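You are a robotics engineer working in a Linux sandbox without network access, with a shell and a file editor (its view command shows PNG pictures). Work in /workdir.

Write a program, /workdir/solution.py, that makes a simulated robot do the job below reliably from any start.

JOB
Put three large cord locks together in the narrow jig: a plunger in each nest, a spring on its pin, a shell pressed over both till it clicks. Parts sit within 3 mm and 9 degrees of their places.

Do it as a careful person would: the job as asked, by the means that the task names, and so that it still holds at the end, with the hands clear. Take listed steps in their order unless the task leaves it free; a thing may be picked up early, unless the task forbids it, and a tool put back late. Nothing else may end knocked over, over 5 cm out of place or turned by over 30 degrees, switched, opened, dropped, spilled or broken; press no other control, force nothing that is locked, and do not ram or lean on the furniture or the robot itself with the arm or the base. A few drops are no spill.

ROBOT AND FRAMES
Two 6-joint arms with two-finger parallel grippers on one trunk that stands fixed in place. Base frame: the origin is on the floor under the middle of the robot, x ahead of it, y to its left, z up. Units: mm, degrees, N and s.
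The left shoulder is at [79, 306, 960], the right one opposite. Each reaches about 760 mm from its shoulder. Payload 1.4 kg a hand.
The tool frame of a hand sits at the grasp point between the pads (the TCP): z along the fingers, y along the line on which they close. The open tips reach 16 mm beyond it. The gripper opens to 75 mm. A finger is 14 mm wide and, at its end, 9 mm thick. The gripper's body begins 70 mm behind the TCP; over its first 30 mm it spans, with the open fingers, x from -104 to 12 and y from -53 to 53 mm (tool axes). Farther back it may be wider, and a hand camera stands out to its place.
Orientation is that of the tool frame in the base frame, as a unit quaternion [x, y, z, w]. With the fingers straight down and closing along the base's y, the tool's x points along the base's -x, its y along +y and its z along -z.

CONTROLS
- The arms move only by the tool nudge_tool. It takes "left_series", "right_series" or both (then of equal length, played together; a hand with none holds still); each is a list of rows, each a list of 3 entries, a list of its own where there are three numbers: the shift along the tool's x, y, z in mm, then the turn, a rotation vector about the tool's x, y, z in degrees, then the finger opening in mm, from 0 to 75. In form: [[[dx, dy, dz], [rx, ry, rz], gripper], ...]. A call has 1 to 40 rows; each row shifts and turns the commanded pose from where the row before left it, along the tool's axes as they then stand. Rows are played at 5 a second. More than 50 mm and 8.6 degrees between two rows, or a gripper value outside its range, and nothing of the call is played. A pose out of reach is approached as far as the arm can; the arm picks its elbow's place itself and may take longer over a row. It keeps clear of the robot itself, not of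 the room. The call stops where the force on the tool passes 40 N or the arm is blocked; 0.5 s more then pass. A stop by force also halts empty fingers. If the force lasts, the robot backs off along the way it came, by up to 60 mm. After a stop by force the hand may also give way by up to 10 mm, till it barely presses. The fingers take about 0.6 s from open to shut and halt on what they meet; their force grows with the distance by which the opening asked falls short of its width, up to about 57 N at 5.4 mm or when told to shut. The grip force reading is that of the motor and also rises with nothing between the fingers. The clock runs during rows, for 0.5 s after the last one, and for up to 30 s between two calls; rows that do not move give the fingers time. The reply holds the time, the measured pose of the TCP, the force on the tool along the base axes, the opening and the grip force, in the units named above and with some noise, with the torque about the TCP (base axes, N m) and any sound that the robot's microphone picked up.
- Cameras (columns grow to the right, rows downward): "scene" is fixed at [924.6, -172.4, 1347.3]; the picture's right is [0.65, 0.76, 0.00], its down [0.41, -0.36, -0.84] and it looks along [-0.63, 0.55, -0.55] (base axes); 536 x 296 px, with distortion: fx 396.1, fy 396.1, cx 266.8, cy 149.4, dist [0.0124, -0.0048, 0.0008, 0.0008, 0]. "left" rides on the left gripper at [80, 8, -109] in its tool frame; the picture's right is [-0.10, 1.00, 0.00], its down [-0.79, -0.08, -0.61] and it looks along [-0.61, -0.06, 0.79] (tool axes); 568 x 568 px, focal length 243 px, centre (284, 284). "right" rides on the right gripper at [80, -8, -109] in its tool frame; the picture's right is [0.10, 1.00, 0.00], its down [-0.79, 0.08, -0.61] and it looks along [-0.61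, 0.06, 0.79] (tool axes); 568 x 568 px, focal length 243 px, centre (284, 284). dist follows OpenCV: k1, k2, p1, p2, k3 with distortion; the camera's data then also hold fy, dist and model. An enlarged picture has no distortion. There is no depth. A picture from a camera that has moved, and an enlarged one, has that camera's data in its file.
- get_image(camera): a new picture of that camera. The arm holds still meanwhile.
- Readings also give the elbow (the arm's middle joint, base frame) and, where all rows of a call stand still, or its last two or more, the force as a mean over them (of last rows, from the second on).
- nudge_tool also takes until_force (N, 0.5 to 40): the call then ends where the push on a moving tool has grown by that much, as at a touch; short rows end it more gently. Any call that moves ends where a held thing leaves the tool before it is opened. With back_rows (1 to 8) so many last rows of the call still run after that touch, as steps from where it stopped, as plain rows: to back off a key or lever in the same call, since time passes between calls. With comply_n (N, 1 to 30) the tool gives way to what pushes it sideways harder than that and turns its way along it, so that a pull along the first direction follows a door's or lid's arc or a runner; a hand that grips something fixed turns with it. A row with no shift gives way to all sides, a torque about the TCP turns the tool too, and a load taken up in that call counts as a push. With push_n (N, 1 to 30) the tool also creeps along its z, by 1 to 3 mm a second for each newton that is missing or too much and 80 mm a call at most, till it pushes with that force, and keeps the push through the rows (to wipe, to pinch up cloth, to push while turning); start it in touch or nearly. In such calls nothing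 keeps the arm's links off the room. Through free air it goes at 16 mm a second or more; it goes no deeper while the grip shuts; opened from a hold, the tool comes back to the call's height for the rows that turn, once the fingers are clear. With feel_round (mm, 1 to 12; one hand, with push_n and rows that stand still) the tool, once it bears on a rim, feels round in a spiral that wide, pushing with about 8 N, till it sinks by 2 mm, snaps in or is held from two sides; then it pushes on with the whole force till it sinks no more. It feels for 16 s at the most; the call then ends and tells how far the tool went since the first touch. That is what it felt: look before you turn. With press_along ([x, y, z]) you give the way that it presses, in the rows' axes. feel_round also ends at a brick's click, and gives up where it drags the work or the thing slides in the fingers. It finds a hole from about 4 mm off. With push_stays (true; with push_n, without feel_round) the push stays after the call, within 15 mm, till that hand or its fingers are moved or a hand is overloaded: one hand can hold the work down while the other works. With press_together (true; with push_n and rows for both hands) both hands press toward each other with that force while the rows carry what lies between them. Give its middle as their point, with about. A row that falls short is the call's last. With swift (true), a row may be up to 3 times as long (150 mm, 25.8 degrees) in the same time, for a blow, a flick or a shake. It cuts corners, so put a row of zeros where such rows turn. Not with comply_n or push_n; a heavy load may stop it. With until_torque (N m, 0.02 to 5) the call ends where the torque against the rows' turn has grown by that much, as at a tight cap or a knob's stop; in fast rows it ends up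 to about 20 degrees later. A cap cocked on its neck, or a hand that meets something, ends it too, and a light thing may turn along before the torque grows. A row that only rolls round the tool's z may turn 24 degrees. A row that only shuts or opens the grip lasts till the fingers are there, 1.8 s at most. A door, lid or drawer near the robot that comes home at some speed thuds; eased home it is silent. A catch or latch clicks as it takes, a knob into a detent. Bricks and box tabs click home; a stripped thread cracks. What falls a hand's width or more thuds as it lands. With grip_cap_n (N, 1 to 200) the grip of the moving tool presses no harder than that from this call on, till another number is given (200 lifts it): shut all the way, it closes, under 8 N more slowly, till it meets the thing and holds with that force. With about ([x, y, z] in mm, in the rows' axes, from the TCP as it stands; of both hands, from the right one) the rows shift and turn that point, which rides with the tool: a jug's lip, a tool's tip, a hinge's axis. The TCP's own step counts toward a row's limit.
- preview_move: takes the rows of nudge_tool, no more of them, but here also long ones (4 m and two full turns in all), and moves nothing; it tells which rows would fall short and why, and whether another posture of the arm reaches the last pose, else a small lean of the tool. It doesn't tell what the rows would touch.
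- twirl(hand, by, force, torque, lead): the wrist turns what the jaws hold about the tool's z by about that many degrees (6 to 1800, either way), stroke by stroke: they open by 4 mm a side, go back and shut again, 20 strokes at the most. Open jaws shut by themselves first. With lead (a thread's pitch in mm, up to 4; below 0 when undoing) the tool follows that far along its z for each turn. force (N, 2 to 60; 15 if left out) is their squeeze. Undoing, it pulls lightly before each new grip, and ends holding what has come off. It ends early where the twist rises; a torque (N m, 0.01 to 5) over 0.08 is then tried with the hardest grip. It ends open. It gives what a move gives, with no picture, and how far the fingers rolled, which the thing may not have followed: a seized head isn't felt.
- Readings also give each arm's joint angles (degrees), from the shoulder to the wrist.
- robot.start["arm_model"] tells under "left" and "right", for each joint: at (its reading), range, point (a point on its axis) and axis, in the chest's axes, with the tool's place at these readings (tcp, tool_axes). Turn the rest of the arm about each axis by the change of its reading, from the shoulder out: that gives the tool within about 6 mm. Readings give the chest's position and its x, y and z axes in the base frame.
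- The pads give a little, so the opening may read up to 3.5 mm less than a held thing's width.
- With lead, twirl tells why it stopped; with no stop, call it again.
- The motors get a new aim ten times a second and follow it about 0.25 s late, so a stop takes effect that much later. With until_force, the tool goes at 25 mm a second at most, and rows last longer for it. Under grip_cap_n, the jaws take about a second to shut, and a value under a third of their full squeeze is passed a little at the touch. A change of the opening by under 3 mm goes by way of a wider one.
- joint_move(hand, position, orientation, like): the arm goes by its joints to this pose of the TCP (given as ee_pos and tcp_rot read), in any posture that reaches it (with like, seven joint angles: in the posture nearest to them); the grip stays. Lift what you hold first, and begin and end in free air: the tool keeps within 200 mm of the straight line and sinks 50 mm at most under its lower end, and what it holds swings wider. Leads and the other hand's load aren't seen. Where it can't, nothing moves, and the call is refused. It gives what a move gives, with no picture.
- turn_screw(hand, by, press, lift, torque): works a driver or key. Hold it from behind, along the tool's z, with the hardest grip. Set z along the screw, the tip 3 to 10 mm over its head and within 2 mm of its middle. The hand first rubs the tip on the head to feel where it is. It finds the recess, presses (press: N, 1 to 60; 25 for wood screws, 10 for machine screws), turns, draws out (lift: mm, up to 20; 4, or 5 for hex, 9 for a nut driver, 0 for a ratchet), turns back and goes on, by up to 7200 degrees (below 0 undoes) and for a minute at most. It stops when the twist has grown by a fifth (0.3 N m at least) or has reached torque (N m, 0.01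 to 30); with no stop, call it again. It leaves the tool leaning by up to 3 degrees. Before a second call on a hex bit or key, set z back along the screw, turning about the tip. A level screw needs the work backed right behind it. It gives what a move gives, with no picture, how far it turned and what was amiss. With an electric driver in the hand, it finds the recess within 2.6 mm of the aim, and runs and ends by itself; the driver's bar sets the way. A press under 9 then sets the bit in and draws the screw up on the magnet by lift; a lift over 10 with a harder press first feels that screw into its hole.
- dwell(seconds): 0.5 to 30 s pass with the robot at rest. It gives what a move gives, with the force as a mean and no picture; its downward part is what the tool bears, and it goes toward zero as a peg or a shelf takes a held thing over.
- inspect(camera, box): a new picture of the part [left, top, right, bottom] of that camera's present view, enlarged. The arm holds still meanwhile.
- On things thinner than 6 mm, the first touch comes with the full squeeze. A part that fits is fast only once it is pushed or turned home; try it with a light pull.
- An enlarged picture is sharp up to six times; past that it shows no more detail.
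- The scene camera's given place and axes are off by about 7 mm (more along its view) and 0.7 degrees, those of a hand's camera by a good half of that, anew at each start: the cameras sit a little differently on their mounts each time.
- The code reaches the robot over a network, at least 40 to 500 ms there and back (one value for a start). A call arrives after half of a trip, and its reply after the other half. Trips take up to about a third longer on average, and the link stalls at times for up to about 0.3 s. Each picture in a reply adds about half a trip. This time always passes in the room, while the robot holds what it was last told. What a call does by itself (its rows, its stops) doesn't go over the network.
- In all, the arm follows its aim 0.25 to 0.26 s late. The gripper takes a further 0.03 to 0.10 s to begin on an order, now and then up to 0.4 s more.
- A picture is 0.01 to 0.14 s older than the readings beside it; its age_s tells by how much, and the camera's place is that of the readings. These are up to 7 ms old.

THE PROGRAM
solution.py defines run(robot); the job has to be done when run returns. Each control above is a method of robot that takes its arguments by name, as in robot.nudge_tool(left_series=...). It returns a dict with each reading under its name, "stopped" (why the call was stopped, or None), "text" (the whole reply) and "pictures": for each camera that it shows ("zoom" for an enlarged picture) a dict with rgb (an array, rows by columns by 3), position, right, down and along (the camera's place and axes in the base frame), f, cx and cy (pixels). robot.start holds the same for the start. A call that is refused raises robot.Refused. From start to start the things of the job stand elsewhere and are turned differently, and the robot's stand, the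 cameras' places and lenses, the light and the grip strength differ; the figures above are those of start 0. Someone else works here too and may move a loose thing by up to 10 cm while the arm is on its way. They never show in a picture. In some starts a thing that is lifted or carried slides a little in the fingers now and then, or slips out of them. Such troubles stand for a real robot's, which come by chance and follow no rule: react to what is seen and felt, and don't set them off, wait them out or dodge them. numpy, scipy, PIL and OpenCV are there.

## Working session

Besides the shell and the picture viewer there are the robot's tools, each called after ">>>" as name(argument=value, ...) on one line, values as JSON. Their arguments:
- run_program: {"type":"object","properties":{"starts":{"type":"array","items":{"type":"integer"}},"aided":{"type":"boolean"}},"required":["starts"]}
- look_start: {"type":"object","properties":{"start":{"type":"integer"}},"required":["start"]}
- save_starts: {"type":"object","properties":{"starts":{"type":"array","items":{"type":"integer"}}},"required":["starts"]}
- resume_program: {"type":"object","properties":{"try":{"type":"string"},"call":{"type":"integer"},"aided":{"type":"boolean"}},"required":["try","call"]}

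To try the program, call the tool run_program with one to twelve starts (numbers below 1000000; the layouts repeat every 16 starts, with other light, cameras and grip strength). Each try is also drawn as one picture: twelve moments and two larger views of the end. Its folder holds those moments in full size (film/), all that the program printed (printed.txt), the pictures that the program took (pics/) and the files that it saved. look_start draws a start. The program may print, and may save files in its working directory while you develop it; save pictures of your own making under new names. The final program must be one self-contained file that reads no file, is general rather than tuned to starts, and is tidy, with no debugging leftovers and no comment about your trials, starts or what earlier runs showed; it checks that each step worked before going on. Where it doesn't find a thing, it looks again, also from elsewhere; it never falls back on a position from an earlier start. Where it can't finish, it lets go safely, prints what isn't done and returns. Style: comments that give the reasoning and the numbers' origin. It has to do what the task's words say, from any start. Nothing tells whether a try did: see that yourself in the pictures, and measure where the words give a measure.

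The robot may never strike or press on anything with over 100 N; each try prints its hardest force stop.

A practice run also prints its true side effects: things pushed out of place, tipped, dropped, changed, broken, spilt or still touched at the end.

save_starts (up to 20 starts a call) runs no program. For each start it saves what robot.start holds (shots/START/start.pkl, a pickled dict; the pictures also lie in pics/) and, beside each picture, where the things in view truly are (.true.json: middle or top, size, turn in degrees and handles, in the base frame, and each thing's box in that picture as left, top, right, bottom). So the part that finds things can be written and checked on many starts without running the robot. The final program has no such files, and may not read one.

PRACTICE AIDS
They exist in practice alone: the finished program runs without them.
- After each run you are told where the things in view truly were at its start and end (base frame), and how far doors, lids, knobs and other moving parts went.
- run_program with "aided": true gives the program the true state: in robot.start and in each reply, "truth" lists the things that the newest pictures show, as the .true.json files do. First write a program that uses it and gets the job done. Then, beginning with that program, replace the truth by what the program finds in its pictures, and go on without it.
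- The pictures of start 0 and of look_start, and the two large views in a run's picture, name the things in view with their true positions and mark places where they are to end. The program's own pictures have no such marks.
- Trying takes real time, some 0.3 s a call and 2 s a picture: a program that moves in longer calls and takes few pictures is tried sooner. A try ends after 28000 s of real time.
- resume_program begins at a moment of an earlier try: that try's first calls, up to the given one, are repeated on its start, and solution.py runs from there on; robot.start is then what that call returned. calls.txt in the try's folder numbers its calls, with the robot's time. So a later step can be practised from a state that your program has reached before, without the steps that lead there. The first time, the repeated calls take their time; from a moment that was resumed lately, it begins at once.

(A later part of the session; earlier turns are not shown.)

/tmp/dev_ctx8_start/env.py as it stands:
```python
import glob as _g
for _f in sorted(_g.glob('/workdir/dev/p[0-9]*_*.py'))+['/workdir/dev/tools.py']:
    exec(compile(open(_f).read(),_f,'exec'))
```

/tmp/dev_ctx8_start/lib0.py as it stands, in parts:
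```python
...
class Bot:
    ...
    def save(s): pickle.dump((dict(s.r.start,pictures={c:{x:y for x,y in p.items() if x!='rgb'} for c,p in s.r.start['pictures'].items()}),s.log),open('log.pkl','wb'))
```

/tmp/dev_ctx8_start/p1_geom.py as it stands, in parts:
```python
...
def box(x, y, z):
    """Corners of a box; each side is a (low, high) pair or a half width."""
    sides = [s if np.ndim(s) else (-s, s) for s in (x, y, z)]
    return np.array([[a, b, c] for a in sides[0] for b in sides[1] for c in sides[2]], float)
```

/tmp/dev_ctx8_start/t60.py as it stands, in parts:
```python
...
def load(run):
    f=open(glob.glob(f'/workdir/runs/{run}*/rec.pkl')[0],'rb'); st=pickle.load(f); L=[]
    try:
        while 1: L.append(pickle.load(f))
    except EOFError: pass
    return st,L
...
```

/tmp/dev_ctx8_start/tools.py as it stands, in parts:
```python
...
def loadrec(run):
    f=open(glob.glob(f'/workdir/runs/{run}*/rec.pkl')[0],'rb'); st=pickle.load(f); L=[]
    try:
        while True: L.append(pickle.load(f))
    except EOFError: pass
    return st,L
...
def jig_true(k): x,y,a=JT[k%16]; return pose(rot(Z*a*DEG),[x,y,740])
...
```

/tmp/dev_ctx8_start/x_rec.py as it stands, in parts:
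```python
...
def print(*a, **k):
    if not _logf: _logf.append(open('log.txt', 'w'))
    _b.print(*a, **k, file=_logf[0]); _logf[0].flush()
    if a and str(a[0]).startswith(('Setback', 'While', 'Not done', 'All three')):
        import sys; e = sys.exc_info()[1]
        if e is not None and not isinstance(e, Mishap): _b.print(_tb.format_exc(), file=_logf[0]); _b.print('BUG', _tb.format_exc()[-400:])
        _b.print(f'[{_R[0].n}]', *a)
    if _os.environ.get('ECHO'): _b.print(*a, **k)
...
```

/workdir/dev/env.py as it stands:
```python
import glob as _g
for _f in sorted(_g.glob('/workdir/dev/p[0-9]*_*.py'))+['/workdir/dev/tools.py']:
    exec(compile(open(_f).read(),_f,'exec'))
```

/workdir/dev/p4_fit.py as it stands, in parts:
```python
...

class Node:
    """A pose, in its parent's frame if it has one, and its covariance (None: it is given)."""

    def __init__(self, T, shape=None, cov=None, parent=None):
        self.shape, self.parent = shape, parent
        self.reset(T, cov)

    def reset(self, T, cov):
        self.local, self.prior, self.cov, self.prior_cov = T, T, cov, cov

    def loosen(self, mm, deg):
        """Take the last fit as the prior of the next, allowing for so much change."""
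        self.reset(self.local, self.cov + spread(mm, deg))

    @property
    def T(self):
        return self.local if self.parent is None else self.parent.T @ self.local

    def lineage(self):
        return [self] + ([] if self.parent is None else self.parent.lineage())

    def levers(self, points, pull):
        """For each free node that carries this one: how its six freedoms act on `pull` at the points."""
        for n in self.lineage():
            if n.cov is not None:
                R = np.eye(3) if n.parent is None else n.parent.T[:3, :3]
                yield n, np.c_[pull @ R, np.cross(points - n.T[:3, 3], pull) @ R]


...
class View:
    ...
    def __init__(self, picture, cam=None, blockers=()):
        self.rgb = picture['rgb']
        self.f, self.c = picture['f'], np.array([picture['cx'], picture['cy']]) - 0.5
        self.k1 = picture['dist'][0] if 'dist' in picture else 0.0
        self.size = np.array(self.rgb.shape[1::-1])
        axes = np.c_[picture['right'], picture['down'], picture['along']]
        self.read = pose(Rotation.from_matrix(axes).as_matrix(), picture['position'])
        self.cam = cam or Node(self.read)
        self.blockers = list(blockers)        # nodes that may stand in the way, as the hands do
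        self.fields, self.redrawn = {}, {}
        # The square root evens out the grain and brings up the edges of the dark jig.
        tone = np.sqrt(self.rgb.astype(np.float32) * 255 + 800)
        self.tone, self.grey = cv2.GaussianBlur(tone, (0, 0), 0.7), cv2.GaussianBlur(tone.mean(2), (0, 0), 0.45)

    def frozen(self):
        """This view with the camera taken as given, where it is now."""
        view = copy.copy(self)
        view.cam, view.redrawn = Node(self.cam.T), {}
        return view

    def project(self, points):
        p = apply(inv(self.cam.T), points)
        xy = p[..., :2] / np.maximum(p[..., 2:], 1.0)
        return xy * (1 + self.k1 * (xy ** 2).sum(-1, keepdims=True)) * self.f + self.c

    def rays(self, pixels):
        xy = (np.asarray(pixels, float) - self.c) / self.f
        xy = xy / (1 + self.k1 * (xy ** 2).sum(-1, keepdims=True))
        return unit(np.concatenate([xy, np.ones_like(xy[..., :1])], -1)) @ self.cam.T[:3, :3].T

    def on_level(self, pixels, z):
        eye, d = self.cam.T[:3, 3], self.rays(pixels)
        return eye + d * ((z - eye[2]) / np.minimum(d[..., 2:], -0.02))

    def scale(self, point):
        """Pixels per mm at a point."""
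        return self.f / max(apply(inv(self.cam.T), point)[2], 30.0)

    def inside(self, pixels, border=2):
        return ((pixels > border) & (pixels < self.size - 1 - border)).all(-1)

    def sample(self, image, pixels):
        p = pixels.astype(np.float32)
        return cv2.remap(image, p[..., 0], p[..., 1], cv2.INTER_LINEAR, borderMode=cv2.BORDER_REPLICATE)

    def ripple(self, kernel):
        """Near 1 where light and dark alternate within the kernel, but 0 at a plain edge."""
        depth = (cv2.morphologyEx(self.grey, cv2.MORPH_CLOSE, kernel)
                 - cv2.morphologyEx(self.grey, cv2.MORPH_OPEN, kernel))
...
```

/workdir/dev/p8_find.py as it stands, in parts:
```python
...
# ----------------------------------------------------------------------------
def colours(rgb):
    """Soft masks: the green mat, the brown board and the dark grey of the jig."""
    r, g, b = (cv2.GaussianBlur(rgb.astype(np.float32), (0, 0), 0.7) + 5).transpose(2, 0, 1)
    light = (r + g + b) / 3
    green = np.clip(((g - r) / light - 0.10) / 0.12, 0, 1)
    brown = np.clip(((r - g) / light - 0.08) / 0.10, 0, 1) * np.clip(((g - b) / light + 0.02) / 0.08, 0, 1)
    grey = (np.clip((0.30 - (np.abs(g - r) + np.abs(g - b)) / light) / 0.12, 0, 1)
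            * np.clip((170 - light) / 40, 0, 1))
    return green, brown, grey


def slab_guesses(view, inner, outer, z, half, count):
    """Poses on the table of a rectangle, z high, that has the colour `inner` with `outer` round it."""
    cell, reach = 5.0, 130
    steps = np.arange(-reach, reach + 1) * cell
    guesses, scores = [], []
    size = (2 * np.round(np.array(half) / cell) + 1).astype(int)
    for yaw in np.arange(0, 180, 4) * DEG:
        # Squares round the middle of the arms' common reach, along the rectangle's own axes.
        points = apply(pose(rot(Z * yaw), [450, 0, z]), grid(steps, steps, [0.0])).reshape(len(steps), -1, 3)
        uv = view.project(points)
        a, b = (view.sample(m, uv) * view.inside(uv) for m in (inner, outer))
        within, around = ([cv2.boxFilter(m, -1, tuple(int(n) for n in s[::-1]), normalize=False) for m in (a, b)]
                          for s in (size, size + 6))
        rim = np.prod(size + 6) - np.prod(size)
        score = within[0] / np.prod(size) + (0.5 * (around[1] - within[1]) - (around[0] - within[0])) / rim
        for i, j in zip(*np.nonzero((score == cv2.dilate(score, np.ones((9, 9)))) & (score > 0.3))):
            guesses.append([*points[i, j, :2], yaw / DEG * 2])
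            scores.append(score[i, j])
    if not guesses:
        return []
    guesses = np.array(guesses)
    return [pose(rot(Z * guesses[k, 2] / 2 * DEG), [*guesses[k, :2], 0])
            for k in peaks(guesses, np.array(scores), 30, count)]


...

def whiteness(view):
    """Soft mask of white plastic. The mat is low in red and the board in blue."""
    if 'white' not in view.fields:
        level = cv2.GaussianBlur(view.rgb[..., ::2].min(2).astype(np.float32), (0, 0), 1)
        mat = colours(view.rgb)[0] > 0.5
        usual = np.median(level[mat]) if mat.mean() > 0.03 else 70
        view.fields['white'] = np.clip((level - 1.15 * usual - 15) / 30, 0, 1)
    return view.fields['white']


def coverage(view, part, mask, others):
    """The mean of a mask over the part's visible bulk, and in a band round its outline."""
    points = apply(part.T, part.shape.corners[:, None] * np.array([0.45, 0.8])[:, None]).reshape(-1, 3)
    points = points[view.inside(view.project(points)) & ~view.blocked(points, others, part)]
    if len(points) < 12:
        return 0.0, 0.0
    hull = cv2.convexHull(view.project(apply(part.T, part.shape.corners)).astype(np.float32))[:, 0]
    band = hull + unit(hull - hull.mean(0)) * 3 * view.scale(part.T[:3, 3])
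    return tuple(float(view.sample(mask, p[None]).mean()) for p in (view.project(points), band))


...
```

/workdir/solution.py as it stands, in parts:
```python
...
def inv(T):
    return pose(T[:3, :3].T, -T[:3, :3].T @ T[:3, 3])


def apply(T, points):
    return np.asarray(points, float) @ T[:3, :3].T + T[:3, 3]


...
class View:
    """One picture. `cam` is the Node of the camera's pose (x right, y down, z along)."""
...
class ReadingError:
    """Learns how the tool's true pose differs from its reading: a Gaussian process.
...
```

View /workdir/pics/m.png

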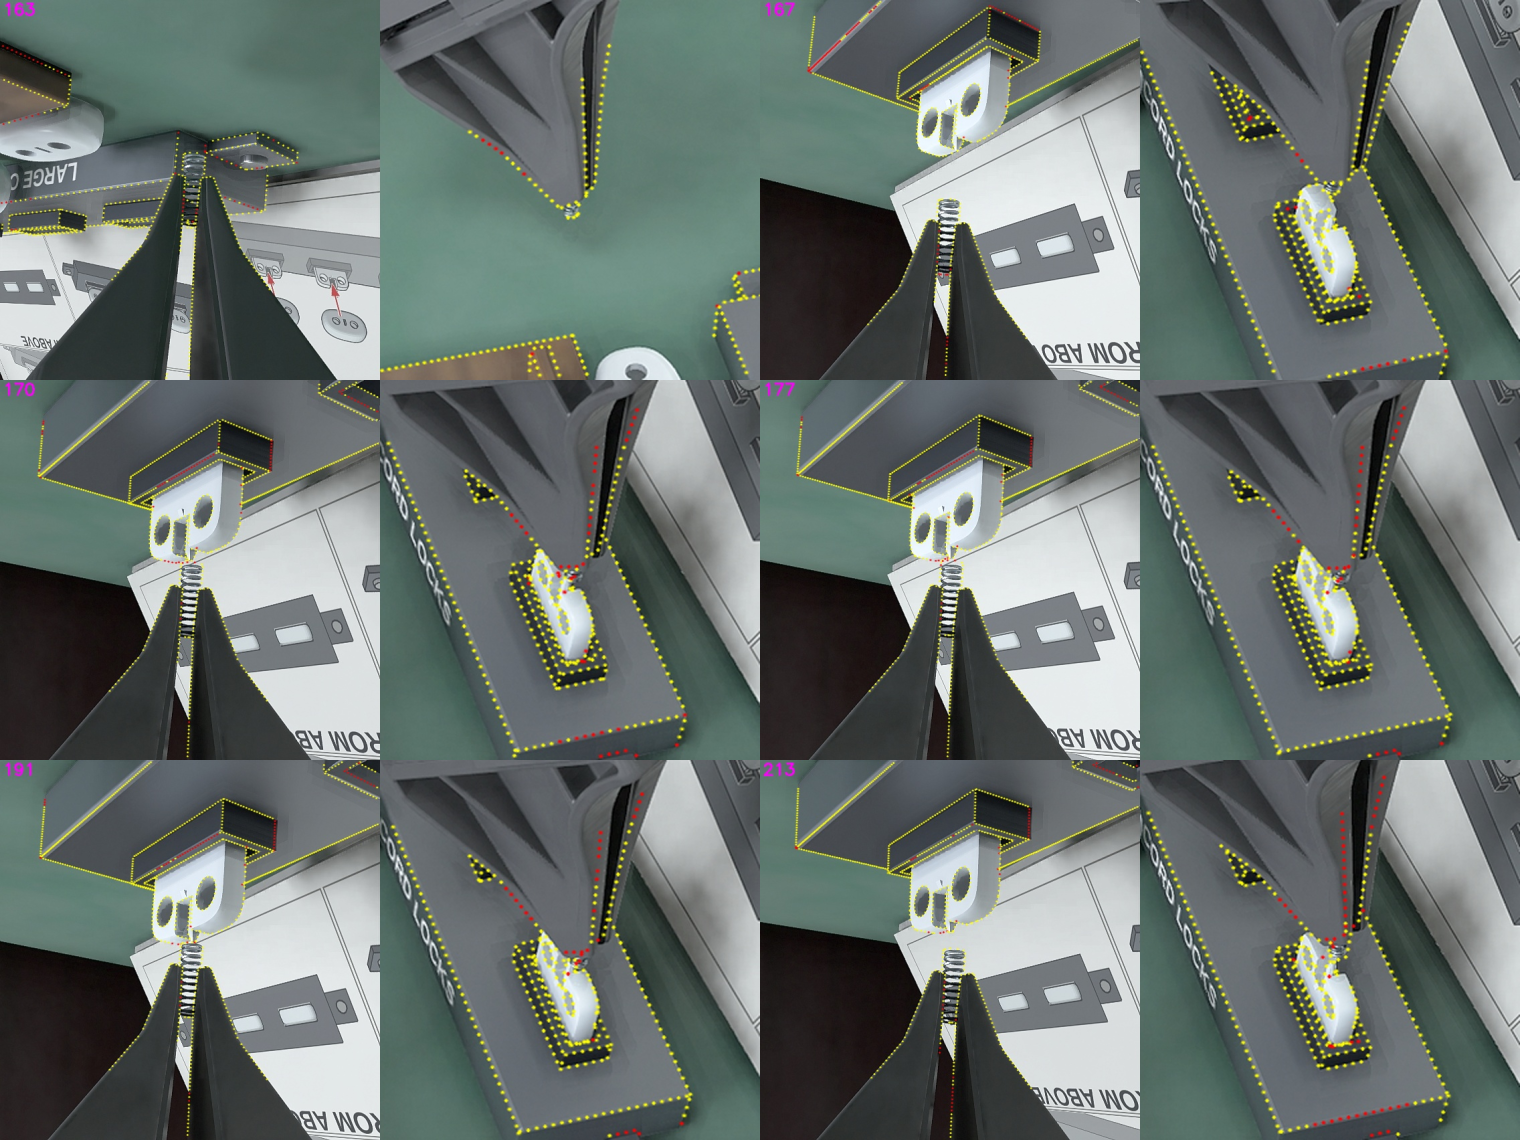

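```bash
cd /workdir/dev; cat tools.py | head -110; ls ../runs/027_start6/n*.jpg ../runs/027_start5/n*.jpg; python -c "
import cv2
for f in ['027_start6/n0025','027_start5/n0028','027_start5/n0060','027_start5/n0099']:
    print(f,cv2.imread('/workdir/runs/'+f+'.jpg').shape)
im=cv2.imread('/workdir/runs/027_start6/n0025.jpg'); cv2.imwrite('/workdir/pics/m.png',cv2.resize(im,None,fx=1500/im.shape[1],fy=1500/im.shape[1],interpolation=cv2.INTER_AREA))"
```

```text
import json,glob,pickle,os,sys
from PIL import Image
def loadpic(run,n,cam=None):
    if isinstance(run,str) and run.startswith('shots'): f=f'/workdir/{run}/pics/000_{cam}.png'
    else: f=sorted(glob.glob(f'/workdir/runs/{run}*/pics/{n:03d}_{cam or "*"}.png'))[0]
    p=json.load(open(f[:-4]+'.json')); p['rgb']=np.array(Image.open(f).convert('RGB')); return p
def draw(view,bodies,up=1,gamma=0.7,step=5,crop=None):
    im=(255*(view.rgb/255.)**gamma).astype(np.uint8); im=cv2.resize(im,None,fx=up,fy=up,interpolation=cv2.INTER_CUBIC)
    for b in bodies:
        p=b.shape.probe(view,b,bodies,4,step)
        if not p.n: continue
        s=p.pull(np.zeros(p.n),1.0)[1]
        for (u,v),k in zip(p.uv,s):
            cv2.circle(im,(int(round(((u+.5)*up-.5)*8)),int(round(((v+.5)*up-.5)*8))),6,(255,255,0) if k>.5 else (255,0,0),-1,cv2.LINE_AA,3)
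    if crop is not None: im=im[crop[1]*up:crop[3]*up,crop[0]*up:crop[2]*up]
    return im
def sheet(ims,cols=3,out='/workdir/pics/m.png',size=None):
    if size: ims=[cv2.resize(i,(size,int(size*i.shape[0]/i.shape[1])),interpolation=cv2.INTER_AREA) for i in ims]
    w=max(i.shape[1] for i in ims); h=max(i.shape[0] for i in ims)
    W=np.zeros((h*((len(ims)+cols-1)//cols),w*min(cols,len(ims)),3),np.uint8)
    for k,i in enumerate(ims):
        if i.ndim==2: i=np.dstack([i]*3)
        W[(k//cols)*h:(k//cols)*h+i.shape[0],(k%cols)*w:(k%cols)*w+i.shape[1]]=i
    Image.fromarray(W).save(out)
np.set_printoptions(precision=2,suppress=True,linewidth=170)
from scipy.spatial import cKDTree
def calib(pairs,P,free,blurs=(4,3,2,1.5,1,1),others=(),sig=2.0,verbose=True):
    """bodies have .make(P)->Shape"""
    bodies=list({id(b):b for b in [b for _,b in pairs]+list(others)}.values())
    nodes=list({id(n):n for v,b in pairs for n in (v.cam,b) if n.info is not None}.values())
    slot={id(n):slice(6*k,6*k+6) for k,n in enumerate(nodes)}; N=6*len(nodes); size=N+len(free); P0=dict(P)
    for blur in blurs:
        makers={b.make for b in bodies}
        base={m:m(P) for m in makers}
        for b in bodies: b.shape=base[b.make]
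        eps=0.05
        pert={m:[m(dict(P,**{k:P[k]+eps})) for k in free] for m in makers}
        probes=[p for p in (Probe(v,b,bodies,2.5*blur+2,4) for v,b in pairs) if p.n]
        H0,g0,rows=np.zeros((size,size)),np.zeros(size),[]
        for n in nodes: H0[slot[id(n)],slot[id(n)]]=n.info; g0[slot[id(n)]]=n.info@gap(n.prior,n.T)
        for k,name in enumerate(free): H0[N+k,N+k]=1/sig**2; g0[N+k]=(P0[name]-P[name])/sig**2
        for p in probes:
            J=np.zeros((p.n,size))
            for n,part in((p.body,p.by_body),(p.view.cam,p.by_cam)):
                if n.info is not None: J[:,slot[id(n)]]=part
            bi=inv(p.body.T); eye=apply(bi,p.view.cam.T[:3,3]); loc=apply(bi,p.points); pl=p.by_body[:,:3]@p.body.T[:3,:3]
            for k,s in enumerate(pert[p.body.make]):
                if s.edges.shape==p.body.shape.edges.shape and np.allclose(s.edges,p.body.shape.edges): continue
                a,b,n0,n1=s.edges.transpose(1,0,2); sight=unit(eye-(a+b)/2); f0,f1=(n0*sight).sum(1),(n1*sight).sum(1)
                seen=(f0*f1<0)|(s.sharp&(np.minimum(f0,f1)>0.1)); a=a[seen]; d=b[seen]-a
                t=np.clip(((loc[:,None]-a)*d).sum(2)/(d*d).sum(1),0,1); q=a+t[...,None]*d-loc[:,None]
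                dist=np.linalg.norm(q,axis=2); j=dist.argmin(1); q=q[np.arange(p.n),j]
                J[:,N+k]=np.where(dist.min(1)<1.5,np.clip((q*pl).sum(1)/eps,-3*np.linalg.norm(pl,axis=1),3*np.linalg.norm(pl,axis=1)),0)
            rows.append(J)
        d=np.zeros(size)
        for _ in range(8):
            H,g=H0.copy(),g0.copy()
            for p,J in zip(probes,rows):
                t,s=p.pull(J@d,blur); JW=J.T*(s/max(2.,blur)**2); H+=JW@J; g+=JW@t
            d=np.linalg.solve(H,g)
        for n in nodes: n.T=nudged(n.T,d[slot[id(n)]])
        for k,name in enumerate(free): P[name]+=d[N+k]
    sd=np.sqrt(np.diag(np.linalg.inv(H)))[N:]
    for b in bodies: b.shape=b.make(P)
    if verbose:
        print(' '.join(f'{k}={P[k]:.2f}({s:.2f})' for k,s in zip(free,sd)))
        print('support',[round(Probe(v,b,bodies,4).support(),2) for v,b in pairs])
def body(make,P,T,**k):
    b=Node(T,make(P),**k); b.make=make; return b
def showgap(A,B):
    d=gap(A,B); return f'{d[:3].round(1)} {(d[3:]/DEG).round(2)}'
def loadlog(run):
    return pickle.load(open(glob.glob(f'/workdir/runs/{run}*/log.pkl')[0],'rb'))
def pic_of(l): return list(l[4]['pictures'].values())[0]
def loadrec(run):
    f=open(glob.glob(f'/workdir/runs/{run}*/rec.pkl')[0],'rb'); st=pickle.load(f); L=[]
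    try:
        while True: L.append(pickle.load(f))
    except EOFError: pass
    return st,L
def plot(series,title='',w=520,h=380,lines=False):
    im=np.full((h,w,3),255,np.uint8); xs=np.concatenate([s[0] for s in series]); ys=np.concatenate([s[1] for s in series])
    x0,x1,y0,y1=xs.min(),xs.max()+1e-9,ys.min(),ys.max()+1e-9
    P=lambda x,y:(int(45+(x-x0)/(x1-x0)*(w-60)),int(h-25-(y-y0)/(y1-y0)*(h-50)))
    def ticks(a,b):
        s=10**np.floor(np.log10((b-a)/4)); s*=[k for k in(1,2,5,10) if (b-a)/(s*k)<9][0]; return np.arange(np.ceil(a/s),b/s)*s
    for t in ticks(x0,x1): cv2.line(im,P(t,y0),P(t,y1),(220,220,220)); cv2.putText(im,f'{t:.3g}',(P(t,y0)[0]-10,h-8),0,.38,(0,0,0))
    for t in ticks(y0,y1): cv2.line(im,P(x0,t),P(x1,t),(220,220,220)); cv2.putText(im,f'{t:.3g}',(2,P(x0,t)[1]+4),0,.38,(0,0,0))
    for s,c in zip(series,[(220,0,0),(0,150,0),(0,0,220),(0,0,0),(200,0,200),(0,170,170)]*9):
        p=[P(x,y) for x,y in zip(*s)]
        for a in p: cv2.circle(im,a,2,c,-1)
        if lines: cv2.polylines(im,[np.array(p)],False,c)
    cv2.putText(im,title,(50,15),0,.5,(0,0,0)); return im
JT=[(462,466,0),(586,145,-45),(551,180,-45),(551,39,-45),(621,39,-45),(657,74,-45),(586,3,-45),(566,-62,-90),(551,110,-45),(621,180,-45),(586,3,-45),(462,416,0),(616,88,-90),(462,416,0),(462,416,0),(586,3,-45)]
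def jig_true(k): x,y,a=JT[k%16]; return pose(rot(Z*a*DEG),[x,y,740])
def shot(k): return pickle.load(open(f'/workdir/shots/{k}/start.pkl','rb'))
def truth(k):
    out={}
    for c in('scene','left','right'):
        for t in json.load(open(f'/workdir/shots/{k}/pics/000_{c}.true.json'))['things']: out[(t['name'],tuple(t.get('centre',t.get('top',()))))]=t
    return list(out.values())
def wire(im,view,T,shape,up=1,col=(255,0,255)):
    for a,b,_,_ in shape.edges:
        p=apply(T,a+(b-a)*np.linspace(0,1,30)[:,None]); p=p[apply(inv(view.cam.T),p)[:,2]>20]
        if len(p)>1: cv2.polylines(im,[(((view.project(p)+.5)*up-.5).clip(-1e4,1e4)*8).astype(np.int32)],False,col,1,cv2.LINE_AA,3)
../runs/027_start5/n0028.jpg
../runs/027_start5/n0056.jpg
../runs/027_start5/n0060.jpg
../runs/027_start5/n0065.jpg
../runs/027_start5/n0070.jpg
../runs/027_start5/n0076.jpg
../runs/027_start5/n0094.jpg
../runs/027_start5/n0099.jpg
../runs/027_start5/n0105.jpg
../runs/027_start5/n0110.jpg
../runs/027_start5/n0117.jpg
../runs/027_start5/n0122.jpg
../runs/027_start5/n0128.jpg
../runs/027_start5/n0131.jpg
../runs/027_start5/n0150.jpg
../runs/027_start5/n0154.jpg
../runs/027_start5/n0159.jpg
../runs/027_start5/n0163.jpg
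../runs/027_start5/n0169.jpg
../runs/027_start5/n0187.jpg
../runs/027_start5/n0191.jpg
../runs/027_start5/n0213.jpg
../runs/027_start5/n0217.jpg
../runs/027_start6/n0025.jpg
../runs/027_start6/n0049.jpg
../runs/027_start6/n0122.jpg
../runs/027_start6/n0145.jpg
027_start6/n0025 (1284, 1576, 3)
027_start5/n0028 (1284, 1579, 3)
027_start5/n0060 (568, 1130, 3)
027_start5/n0099 (1130, 1130, 3)
```

View /workdir/pics/m.png

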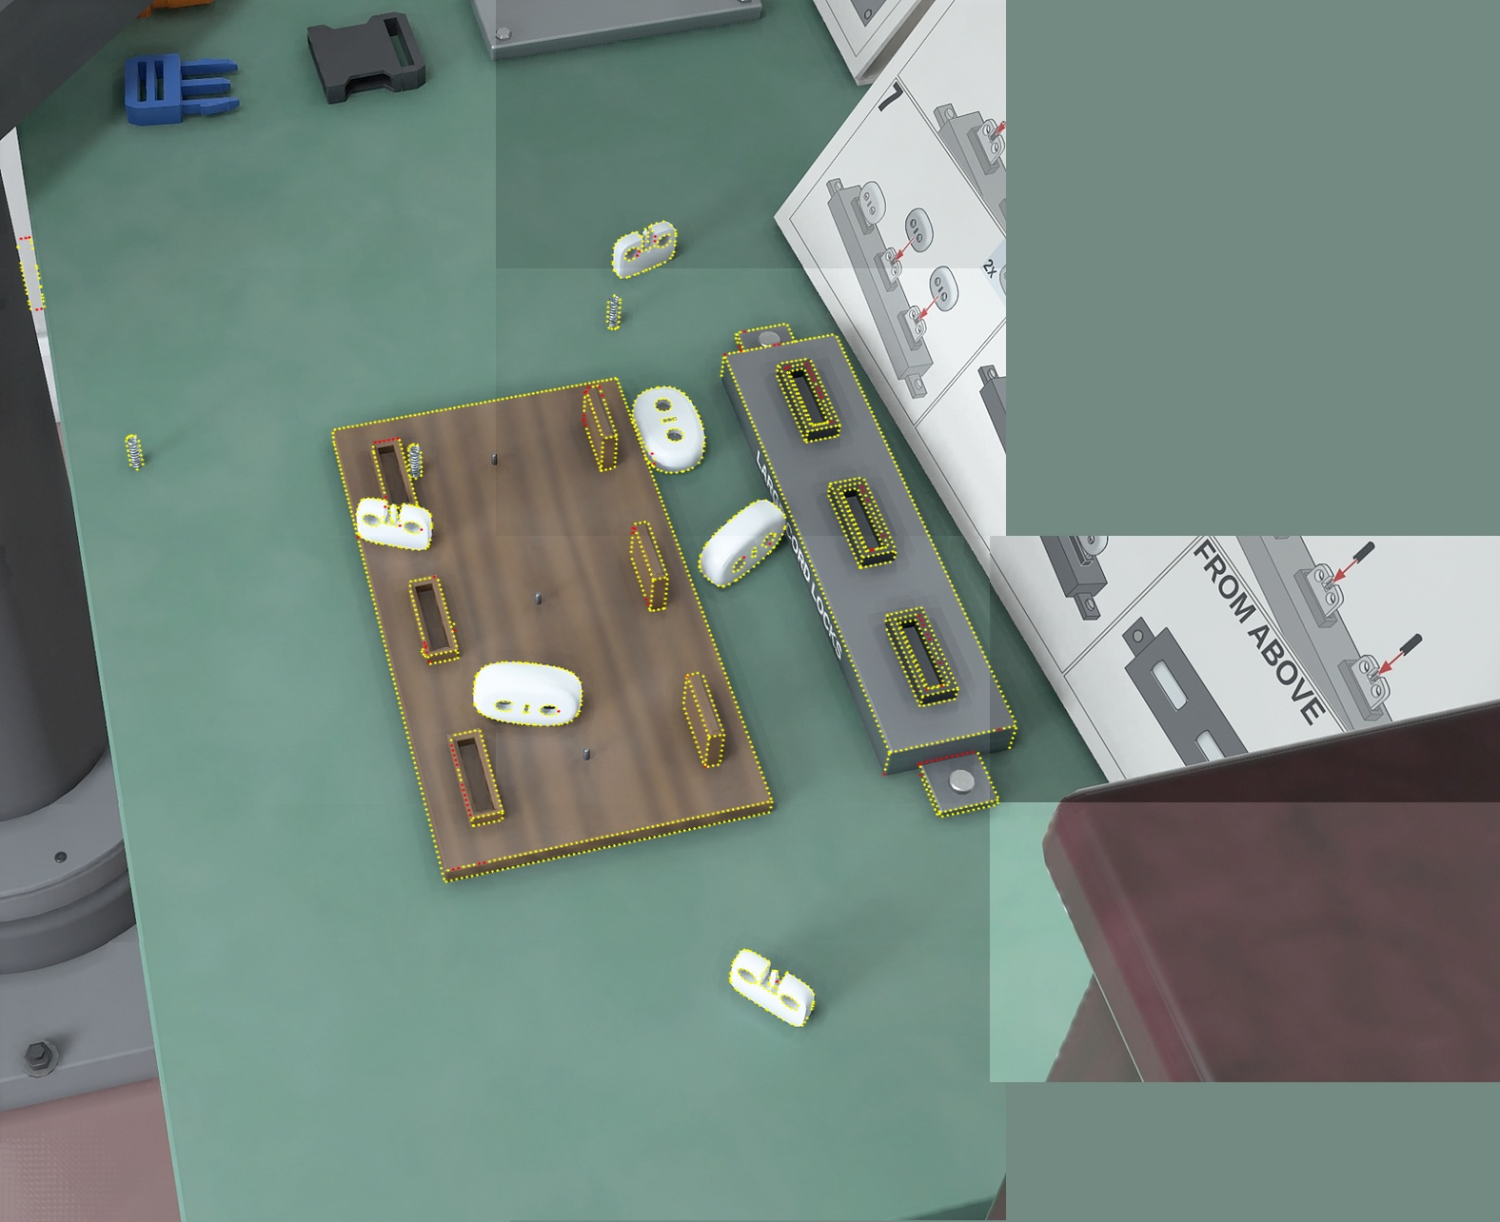

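```bash
cd /workdir/dev; for f in t30 t31 t32 t33 t34 t35; do echo "== $f"; head -c 1500 $f.py; done; python - <<'E'
import pickle
for f in ('truth','bench','worlds'):
    try:
        d=pickle.load(open(f+'.pkl','rb')); print(f,type(d),len(d)); k=list(d)[0] if isinstance(d,dict) else 0; print(str(d[k])[:700])
    except Exception as e: print(f,e)
E
```

```text
== t30
from env import *
import glob
ims=[np.array(Image.open(f).convert('RGB')) for f in sorted(glob.glob('/workdir/runs/002_start0/pics/*zoom.png'))]
sheet(ims[:12],3,size=520)
== t31
from env import *
RUN={k:('011' if k in(1,7) else '013' if k>13 else '012')+f'_start{k}' for k in range(16)}
def lr(k):
    f=open(f'/workdir/runs/{RUN[k]}/rec.pkl','rb'); st=pickle.load(f); L=[]
    try:
        while True: L.append(pickle.load(f))
    except EOFError: pass
    return st,L
if __name__=='__main__':
  TR={}; ims=[]; sp=[]
  for k in range(16):
    st,L=lr(k); seen={}
    for n,kw,r in L[10:]:
        for t in r.get('truth',[]):
            if 'large lock' in t['name']: seen[(t['name'],tuple(t['centre']))]=t
    TR[k]=list(seen.values()); print(k,len(seen))
    zs=[View(r['pictures']['zoom']) for n,kw,r in L[-len(seen):] if n=='inspect']
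    for t in TR[k]:
        if t['tilt']>20 or 'spring' in t['name']:
            v=min(zs,key=lambda v:norm(v.project(np.array(t['centre']))-v.size/2)); c=v.project(np.array(t['centre'])); r=75 if t['tilt']>20 else 50
            im=cv2.getRectSubPix(v.rgb,(2*r,2*r),tuple(map(float,c))); im=cv2.resize(im,None,fx=2 if r==75 else 1.2,fy=2 if r==75 else 1.2,interpolation=cv2.INTER_CUBIC)
            cv2.putText(im,f"{k} {t['name'][11:14]} {t['yaw']}" if r==75 else str(k),(2,12),0,.45,(255,255,0)); (ims if r==75 else sp).append(im)
  pickle.dump(TR,open('truth.pkl','wb')); sheet(ims,5); sheet(sp,12,'/workdir/pics/m2.png')
== t32
from t31 import *
exec(open('x_rec.py').read().split("np.set_printoptions")[0].split("def showgap")[0])
def bench(k):
    R=Rec(None,f'/workdir/runs/{RUN[k]}/rec.pkl'); B=Bench(R); B.survey()
    for n in(B.scene.node,B.board): n.reset(n.local,None)
    return B,R
if __name__=='__main__':
  out={}
  for k in range(16):
    B,R=bench(k); out[k]=dict(jig=B.jig.T,board=B.board.T,cam=B.scene.node.T,n=R.n,mounts=[a.camera.node.local for a in B.arms],q=[a.q for a in B.arms])
  pickle.dump(out,open('bench.pkl','wb'))
== t33
from t31 import *
import time
BN=pickle.load(open('bench.pkl','rb')); TR=pickle.load(open('truth.pkl','rb'))
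def setup(k):
    st,L=lr(k); b=BN[k]; cam=Node(b['cam']); J=b['jig']
    blockers=[Node(np.eye(4),block(*CROSS_BAR)),Node(J,block(*SIDEBOARD)),Node(J@NEXT_LEAFLET,LEAFLET)]
    return st,L,b,cam,J,blockers
if __name__=='__main__':
  ims=[]
  for k in range(16):
    st,L,b,cam,J,bl=setup(k)
    v=View([r for n,kw,r in L[b['n']:] if n=='get_image'][0]['pictures']['scene'],cam,bl)
    t0=time.time(); s,lf=find_leaflet(v,J)
    tt=[t for n,kw,r in L for t in r.get('truth',[]) if t['name']=='leaflet' and apply(inv(jig_true(k)),t['centre'])[0]>-300][0]
    T=J@inv(jig_true(k))@pose(rot(Z*tt['yaw']*DEG),[*tt['centre'][:2],740]); BN[k]['leaflet']=T
    print(k,round(s,2),showgap(lf.T,T),round(time.time()-t0,1)); ims.append(draw(v,[lf]))
  pickle.dump(BN,open('bench.pkl','wb'))
  sheet(ims,4,size=400)
== t34
from t33 import *
import env
def lev(J,Bd):
    def levels(p,margin=14):
        out=[]; inside=False
        for T,half,top in((Bd,(110,64),BOARD_TOP),(J,(105,26),NEST_FLOOR)):
            d=(np.abs(apply(inv(T),p)[:2])-half).max()
            if d<margin: out.append(TABLE+top)
            inside|=d<-margin
        return out+([] if inside else [TABLE])
    return levels
def allow(J,Lf):
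    def allowed(p):
        o=outside(leaflet_prism(Lf,10),p)>0; p=apply(inv(J),p); return o&(p[:,0]>WORK[0][0])&(p[:,0]<WORK[0][1])&(p[:,1]>WORK[1][0])&(p[:,1]<WORK[1][1])
    return allowed
if __name__=='__main__':
  ims=[]; tot=0
  for k in map(int,sys.argv[1:]):
    st,L,b,cam,J,bl=setup(k); bl.append(Node(b['leaflet'],LEAFLET)); fur=[Node(J,JIG_PLAIN),Node(b['board'],BOARD)]
    C=J@inv(jig_true(k))
    for (n,kw,r),t in zip(L[-9:],TR[k]):
        v=View(r['pictures']['zoom'],cam,bl); t0=time.time(); DEBUG[:]=[np.zeros(2)]
        ps=find_parts(v,allow(J,b['leaflet']),lev(J,b['board']),[],fur); out=[]
        for p in ps:
            tt=min(TR[k],key=lambda t:norm(apply(C,t['centre'])-p.T[:3,3])); e=p.T[:3,3]-apply(C,tt['centre'])
            good=p.kind.name in tt['name'] and norm(e)<3 and abs(angle(p.T[:3,2],Z)/DEG-tt['tilt'])<10
            out.append(f"{'' if good else 'BAD '}{p.kind.name[:3]} {p.share:.2f}"+(f" {e.round(1)} t{angle(p.T[:3,2],Z)/DEG:.0f}" if not good or p.kind is SPRING and tt is t else ''))
        miss=not any(norm(p.T[:3,3]-apply(C,t['centre']))<4 for p in ps)
  == t35
from t36 import *
import cProfile,pstats
B=world(0); sp=B.space(); eye=B.scene.node.T[:3,3]; print(len(sp.planes),[len(grasps(k)[0]) for k in KINDS])
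def f():
  for p in B.parts:
    t0=time.time(); c,t=grasp_costs(B.arms[0],p.kind,p.T,B.space(without=[p]),eye); print(p.kind.name,(c<np.inf).sum(),c.min().round(1),round(time.time()-t0,3))
cProfile.run("f()",'prof')
pstats.Stats('prof').sort_stats('tottime').print_stats(8)
truth <class 'dict'> 16
[{'name': 'large lock plunger', 'centre': [222.0, 362.0, 752.0], 'size': [31.0, 6.0, 24.0], 'yaw': -124.0, 'tilt': 0, 'foot_top_z': [740.0, 764.0]}, {'name': 'large lock plunger', 'centre': [480.0, 336.0, 761.0], 'size': [31.0, 6.0, 24.0], 'yaw': -63.0, 'tilt': 0, 'foot_top_z': [749.0, 773.0]}, {'name': 'large lock spring', 'centre': [453.0, 229.0, 748.0], 'size': [5.0, 5.0, 17.0], 'yaw': 167.0, 'tilt': 0, 'foot_top_z': [740.0, 757.0]}, {'name': 'large lock plunger', 'centre': [681.0, 369.0, 752.0], 'size': [31.0, 6.0, 24.0], 'yaw': 119.0, 'tilt': 0, 'foot_top_z': [740.0, 764.0]}, {'name': 'large lock spring', 'centre': [431.0, 408.0, 748.0], 'size': [5.0, 5.0, 17.0], 'yaw': 160.0, 'tilt': 0
bench <class 'dict'> 16
{'jig': array([[ 9.99990926e-01, -4.25989779e-03,  2.24406669e-05,
         4.53255963e+02],
       [ 4.25989818e-03,  9.99990926e-01, -1.75475098e-05,
         4.64551301e+02],
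       [-2.23657126e-05,  1.76429455e-05,  1.00000000e+00,
         7.40001709e+02],
       [ 0.00000000e+00,  0.00000000e+00,  0.00000000e+00,
         1.00000000e+00]]), 'board': array([[ 9.99992304e-01, -3.92321768e-03,  1.03461516e-05,
         4.54532075e+02],
       [ 3.92321767e-03,  9.99992304e-01,  4.20800741e-07,
         3.25993868e+02],
       [-1.03477229e-05, -3.80207297e-07,  1.00000000e+00,
         7.40000024e+02],
       [ 0.00000000e+00,  0.00000000e+00,  0.00000000e+00,
         1.00000000e+00]]),
worlds <class 'dict'> 16
({'stopped': None, 'text': 'time: 0.0\nleft_ee_pos: [326.8, 399.2, 962.9]\nleft_tcp_rot: [0.004, 1.0, 0.004, 0.003]\nleft_ft_force: [-0.9, -0.1, -0.5]\nleft_ft_torque: [0.02, 0.0, -0.01]\nleft_width: 75.1\nleft_grip_force: 0.0\nleft_joint angles: [-17.4, 11.5, 0.0, 95.8, 72.3, 90.4, -17.9]\nleft_elbow: [128.1, 323.1, 1218.2]\nright_ee_pos: [272.6, 6.1, 963.5]\nright_tcp_rot: [-0.004, 1.0, 0.004, -0.001]\nright_ft_force: [-0.6, -1.5, -0.6]\nright_ft_torque: [-0.01, 0.0, -0.04]\nright_width: 74.9\nright_grip_force: 0.1\nright_joint angles: [49.9, 28.6, 0.0, 72.4, 78.6, 89.6, 49.4]\nright_elbow: [154.7, -188.8, 1194.5]\nchest position: [-0.0, 0.1, 959.9]\nchest axes: [[1.0, -0.0002, 0.0], [0.00
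```

```bash
mkdir -p /workdir/data; cd /workdir/dev; cat > dump.py <<'E'
# usage: dump.py <run>  -> /workdir/data/<run>/NNNN_what.pkl : snapshots of the job before note / watch / confirm / examine
import sys,os,glob,pickle,types,numpy as np
name=sys.argv[1]; run=glob.glob(f'/workdir/runs/{name}*')[0]; out=f'/workdir/data/{name}'; os.makedirs(out,exist_ok=True); os.chdir(out)
M=sys.modules['sol']=types.ModuleType('sol'); G=M.__dict__; exec(open(run+'/solution.py').read(),G)
G['shot']=lambda *a:None
H={}; exec(open('/workdir/dev/x_rec.py').read().split('def showgap')[0],H); G['Rec']=H['Rec']
hs=G['hand_shape']
def hand_shape(w): s=hs(w); s.width=w; return s
G['hand_shape']=hand_shape
saved={}
named={id(G[k]):k for k in('JIG','JIG_PLAIN','BOARD','LEAFLET','PLUNGER','SPRING','SHELL')}; named.update({id(G[k].shape):k+'.shape' for k in('PLUNGER','SPRING','SHELL')})
class P(pickle.Pickler):
    def persistent_id(s,o):
        if id(o) in named: return named[id(o)]
        if isinstance(o,H['Rec']): return 'ROBOT'
        if isinstance(o,M.Planner): return 'None'
        if isinstance(o,M.Shape) and hasattr(o,'width'): return f'hand_shape({float(o.width)})'
        if isinstance(o,np.ndarray) and o.dtype==np.uint8 and o.ndim==3:
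            key=str(hash(o[::7,::7].tobytes())%10**12)
            if key not in saved: saved[key]=1; np.save(key+'.npy',o)
            return f'np.load("{out}/{key}.npy")'
M.View.__getstate__=lambda s:{k:v for k,v in s.__dict__.items() if k not in('tone','grey','fields','redrawn')} if DUMP[0] else s.__dict__
M.ReadingError.__getstate__=lambda s:dict(s.__dict__,solver=None)
DUMP=[0]
def hook(cls,what):
    f=getattr(cls,what)
    def w(s,*a,**k):
        DUMP[0]=1; n=G['_R'][0].n
        with open(f'{n:04d}_{what}.pkl','wb') as o: P(o).dump((G['_J'][0],a,k))
        DUMP[0]=0
        return f(s,*a,**k)
    setattr(cls,what,w)
for c,w in((M.Bench,'note'),(M.Bench,'review'),(M.Job,'watch'),(M.Job,'confirm'),(M.Bench,'examine')): hook(c,w)
try: G['run'](None,run+'/rec.pkl')
except SystemExit as e: print(e)
print(name,'done',G['_R'][0].n)
E
cat > snap.py <<'E'
from env import *
import time
_recs={}
def calls(run):
    if run not in _recs:
        _recs.clear(); _recs[run]=loadrec(run)
    return _recs[run]
class Fake:
    """Gives the recorded replies from call n on, whatever is asked."""
    def __init__(s,run,n): s.start,s.L=calls(run); s.n=n
    def __getattr__(s,name):
        def call(**k):
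            nm,ko,r=s.L[s.n]; s.n+=1
            assert ko.get('camera')==k.get('camera'),(s.n,name,k,nm,ko.get('camera'))
            return r
        return call
def _vs(s,d):
    s.__dict__.update(d); s.fields,s.redrawn={},{}
    if 'tone' not in dir(View):
        tone=np.sqrt(s.rgb.astype(np.float32)*255+800); s.tone,s.grey=cv2.GaussianBlur(tone,(0,0),0.7),cv2.GaussianBlur(tone.mean(2),(0,0),0.45)
def snap(f,robot=True):
    run=f.split('/')[-2]; n=int(f.split('/')[-1][:4]); R=Fake(run,n) if robot else None
    class U(pickle.Unpickler):
        def find_class(s,m,name): return globals()[name] if m=='sol' else super().find_class(m,name)
        def persistent_load(s,p): return R if p=='ROBOT' else eval(p,globals())
    View.__setstate__=_vs
    try: job,a,k=U(open(f,'rb')).load()
    finally: del View.__setstate__
    return job,a,k
def snaps(what,runs='*'): return sorted(f for r in runs.split() for f in glob.glob(f'/workdir/data/{r}*/*_{what}.pkl'))
def tag(f): return f.split('/')[-2].replace('_start','_')+':'+f.split('/')[-1][:4].lstrip('0')
E
export OMP_NUM_THREADS=1; (for r in 027_start6 026_start8 025_start8 022_start8; do timeout 1500 python dump.py $r; done > /tmp/d1.txt 2>&1 &) ; (for r in 022_start0 026_start24 025_start24; do timeout 1500 python dump.py $r; done > /tmp/d2.txt 2>&1 &); sleep 5; python - <<'E'
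from env import *
TR=pickle.load(open('truth.pkl','rb'))
for k in range(16):
    print(k,' '.join(f"{t['name'][11:13]}{apply(inv(jig_true(k)),t['centre']).round().astype(int).tolist()}".replace(' ','') for t in sorted(TR[k],key=lambda t:t['name'])))
E
```

```text
0 pl[-240,-104,12] pl[18,-130,21] pl[219,-97,12] sh[150,-58,14] sh[-82,-49,14] sh[-50,-259,14] sp[-9,-237,8] sp[-31,-58,8] sp[51,-284,8]
1 pl[102,-235,12] pl[57,-264,12] pl[78,-46,12] sh[4,-280,14] sh[-45,-54,14] sh[7,-144,23] sp[-45,-126,17] sp[-99,-139,17] sp[100,35,8]
2 pl[135,-59,12] pl[-154,-99,12] pl[197,-278,12] sh[33,-221,15] sh[153,-134,14] sh[-18,-279,14] sp[-152,-190,8] sp[168,-204,8] sp[71,30,8]
3 pl[-47,-229,15] pl[214,-164,12] pl[130,-55,12] sh[105,-237,14] sh[-98,-233,14] sh[-39,-132,23] sp[-189,-112,8] sp[-133,-174,8] sp[106,-116,17]
4 pl[-66,-237,12] pl[152,-94,12] pl[-74,-37,12] sh[-153,-206,14] sh[95,-240,14] sh[-124,-30,14] sp[-246,-163,8] sp[-13,-280,8] sp[88,-163,17]
5 pl[-124,-208,12] pl[-69,-243,12] pl[-50,-81,21] sh[69,-270,14] sh[117,-259,14] sh[-170,-173,14] sp[-128,-158,8] sp[-225,-17,8] sp[132,-104,2]
6 pl[183,-100,12] pl[-45,-189,21] pl[-180,-42,12] sh[50,-156,23] sh[-78,-60,6] sh[-6,-50,14] sp[-78,-173,17] sp[-149,-64,8] sp[-117,-287,8]
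7 pl[149,-33,12] pl[-224,-161,12] pl[84,-231,3] sh[-169,-153,14] sh[42,-48,14] sh[148,-224,14] sp[-29,-41,8] sp[-1,-58,8] sp[206,-97,8]
8 pl[54,-67,21] pl[232,-133,12] pl[-163,-58,12] sh[-148,-131,14] sh[172,-77,14] sh[29,-230,14] sp[-91,-241,8] sp[38,-164,17] sp[-30,-180,17]
9 pl[46,-247,12] pl[-265,-107,12] pl[21,-231,3] sh[144,-218,14] sh[130,-86,6] sh[-48,-45,14] sp[-98,-78,17] sp[-160,-82,8] sp[64,-281,8]
10 pl[-172,-173,12] pl[-30,-248,12] pl[156,-116,12] sh[14,-274,14] sh[-147,-144,6] sh[-24,-115,23] sp[30,-94,17] sp[-102,-288,8] sp[149,-26,8]
11 pl[-142,-210,12] pl[-36,-80,21] pl[26,-248,12] sh[145,-181,6] sh[135,-28,14] sh[-137,-117,14] sp[-178,-26,8] sp[-156,-55,8] sp[-18,-206,17]
12 pl[140,-245,12] pl[77,-237,12] pl[233,-92,12] sh[-104,-225,14] sh[-86,-51,6] sh[15,-274,14] sp[-198,-98,8] sp[-126,-83,8] sp[201,-59,8]
13 pl[-206,-32,12] pl[-23,-287,12] pl[-230,-114,12] sh[-162,-169,14] sh[103,-232,14] sh[167,-198,14] sp[-108,-52,8] sp[77,-156,17] sp[-18,-30,8]
14 pl[69,-37,12] pl[135,-127,15] pl[159,-196,12] sh[155,-46,14] sh[-69,-253,14] sh[-161,-124,14] sp[-62,-81,17] sp[-113,-55,8] sp[132,-227,8]
15 pl[-103,-126,21] pl[221,-8,12] pl[36,-129,21] sh[-170,-113,14] sh[149,-45,14] sh[-147,-48,14] sp[99,-96,17] sp[64,-247,8] sp[120,-282,8]
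```

```bash
cd /workdir/dev; cp -r /workdir/dev /tmp/dev_ctx9_start 2>/dev/null; python - <<'E'
import re
s=open('p4_fit.py').read()
old=s[s.index("        self.fields, self.redrawn = {}, {}\n        # The square root"):s.index("    def project(self, points):")]
new='''        self.fields, self.redrawn = {}, {}

    @functools.cached_property
    def tone(self):
        # The square root evens out the grain and brings up the edges of the dark jig.
        return cv2.GaussianBlur(np.sqrt(self.rgb.astype(np.float32) * 255 + 800), (0, 0), 0.7)

    @functools.cached_property
    def grey(self):
        return cv2.GaussianBlur(np.sqrt(self.rgb.astype(np.float32) * 255 + 800).mean(2), (0, 0), 0.45)

    def frozen(self):
        """This view with the camera taken as given, where it is now."""
        view = copy.copy(self)
        view.cam, view.redrawn = Node(self.cam.T), {}
        return view

    def crop(self, point, radius):
        """Only so much of this view as shows a box round a point: that is quicker to work on."""
        uv = self.project(point + box(radius, radius, radius))
        low = np.clip(uv.min(0), 0, self.size - 8).astype(int)
        high = np.clip(uv.max(0), low + 8, self.size).astype(int)
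        window = np.s_[low[1]:high[1], low[0]:high[0]]
        view = copy.copy(self)
        view.rgb, view.c, view.size = self.rgb[window], self.c - low, high - low
        view.fields, view.redrawn = {}, {}
        for name in {'tone', 'grey', 'white'} & set(vars(self)):
            setattr(view, name, getattr(self, name)[window])
        return view

    @functools.cached_property
    def white(self):
        """Soft mask of white plastic. The mat is low in red and the board in blue."""
        level = cv2.GaussianBlur(self.rgb[..., ::2].min(2).astype(np.float32), (0, 0), 1)
        mat = colours(self.rgb[::3, ::3])[0] > 0.5
        usual = np.median(level[::3, ::3][mat]) if mat.mean() > 0.03 else 70
        return np.clip((level - 1.15 * usual - 15) / 30, 0, 1)

'''
s=s.replace(old,new)
f=open('p8_find.py').read()
col=f[f.index("def colours(rgb):"):f.index("def slab_guesses")]
f=f.replace(col,'')
s=s.replace("class Node:\n",col+"class Node:\n",1)
wh=f[f.index("def whiteness(view):"):f.index("def coverage(")]
f=f.replace(wh,'').replace('whiteness(view)','view.white')
open('p4_fit.py','w').write(s); open('p8_find.py','w').write(f)
E
sleep 200; cat /tmp/d1.txt /tmp/d2.txt; ls /workdir/data/*/ | grep -c pkl; free -m
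```

```text
114
               total        used        free      shared  buff/cache   available
Mem:            3987        2378        1639          13         186        1608
Swap:              0           0           0
```

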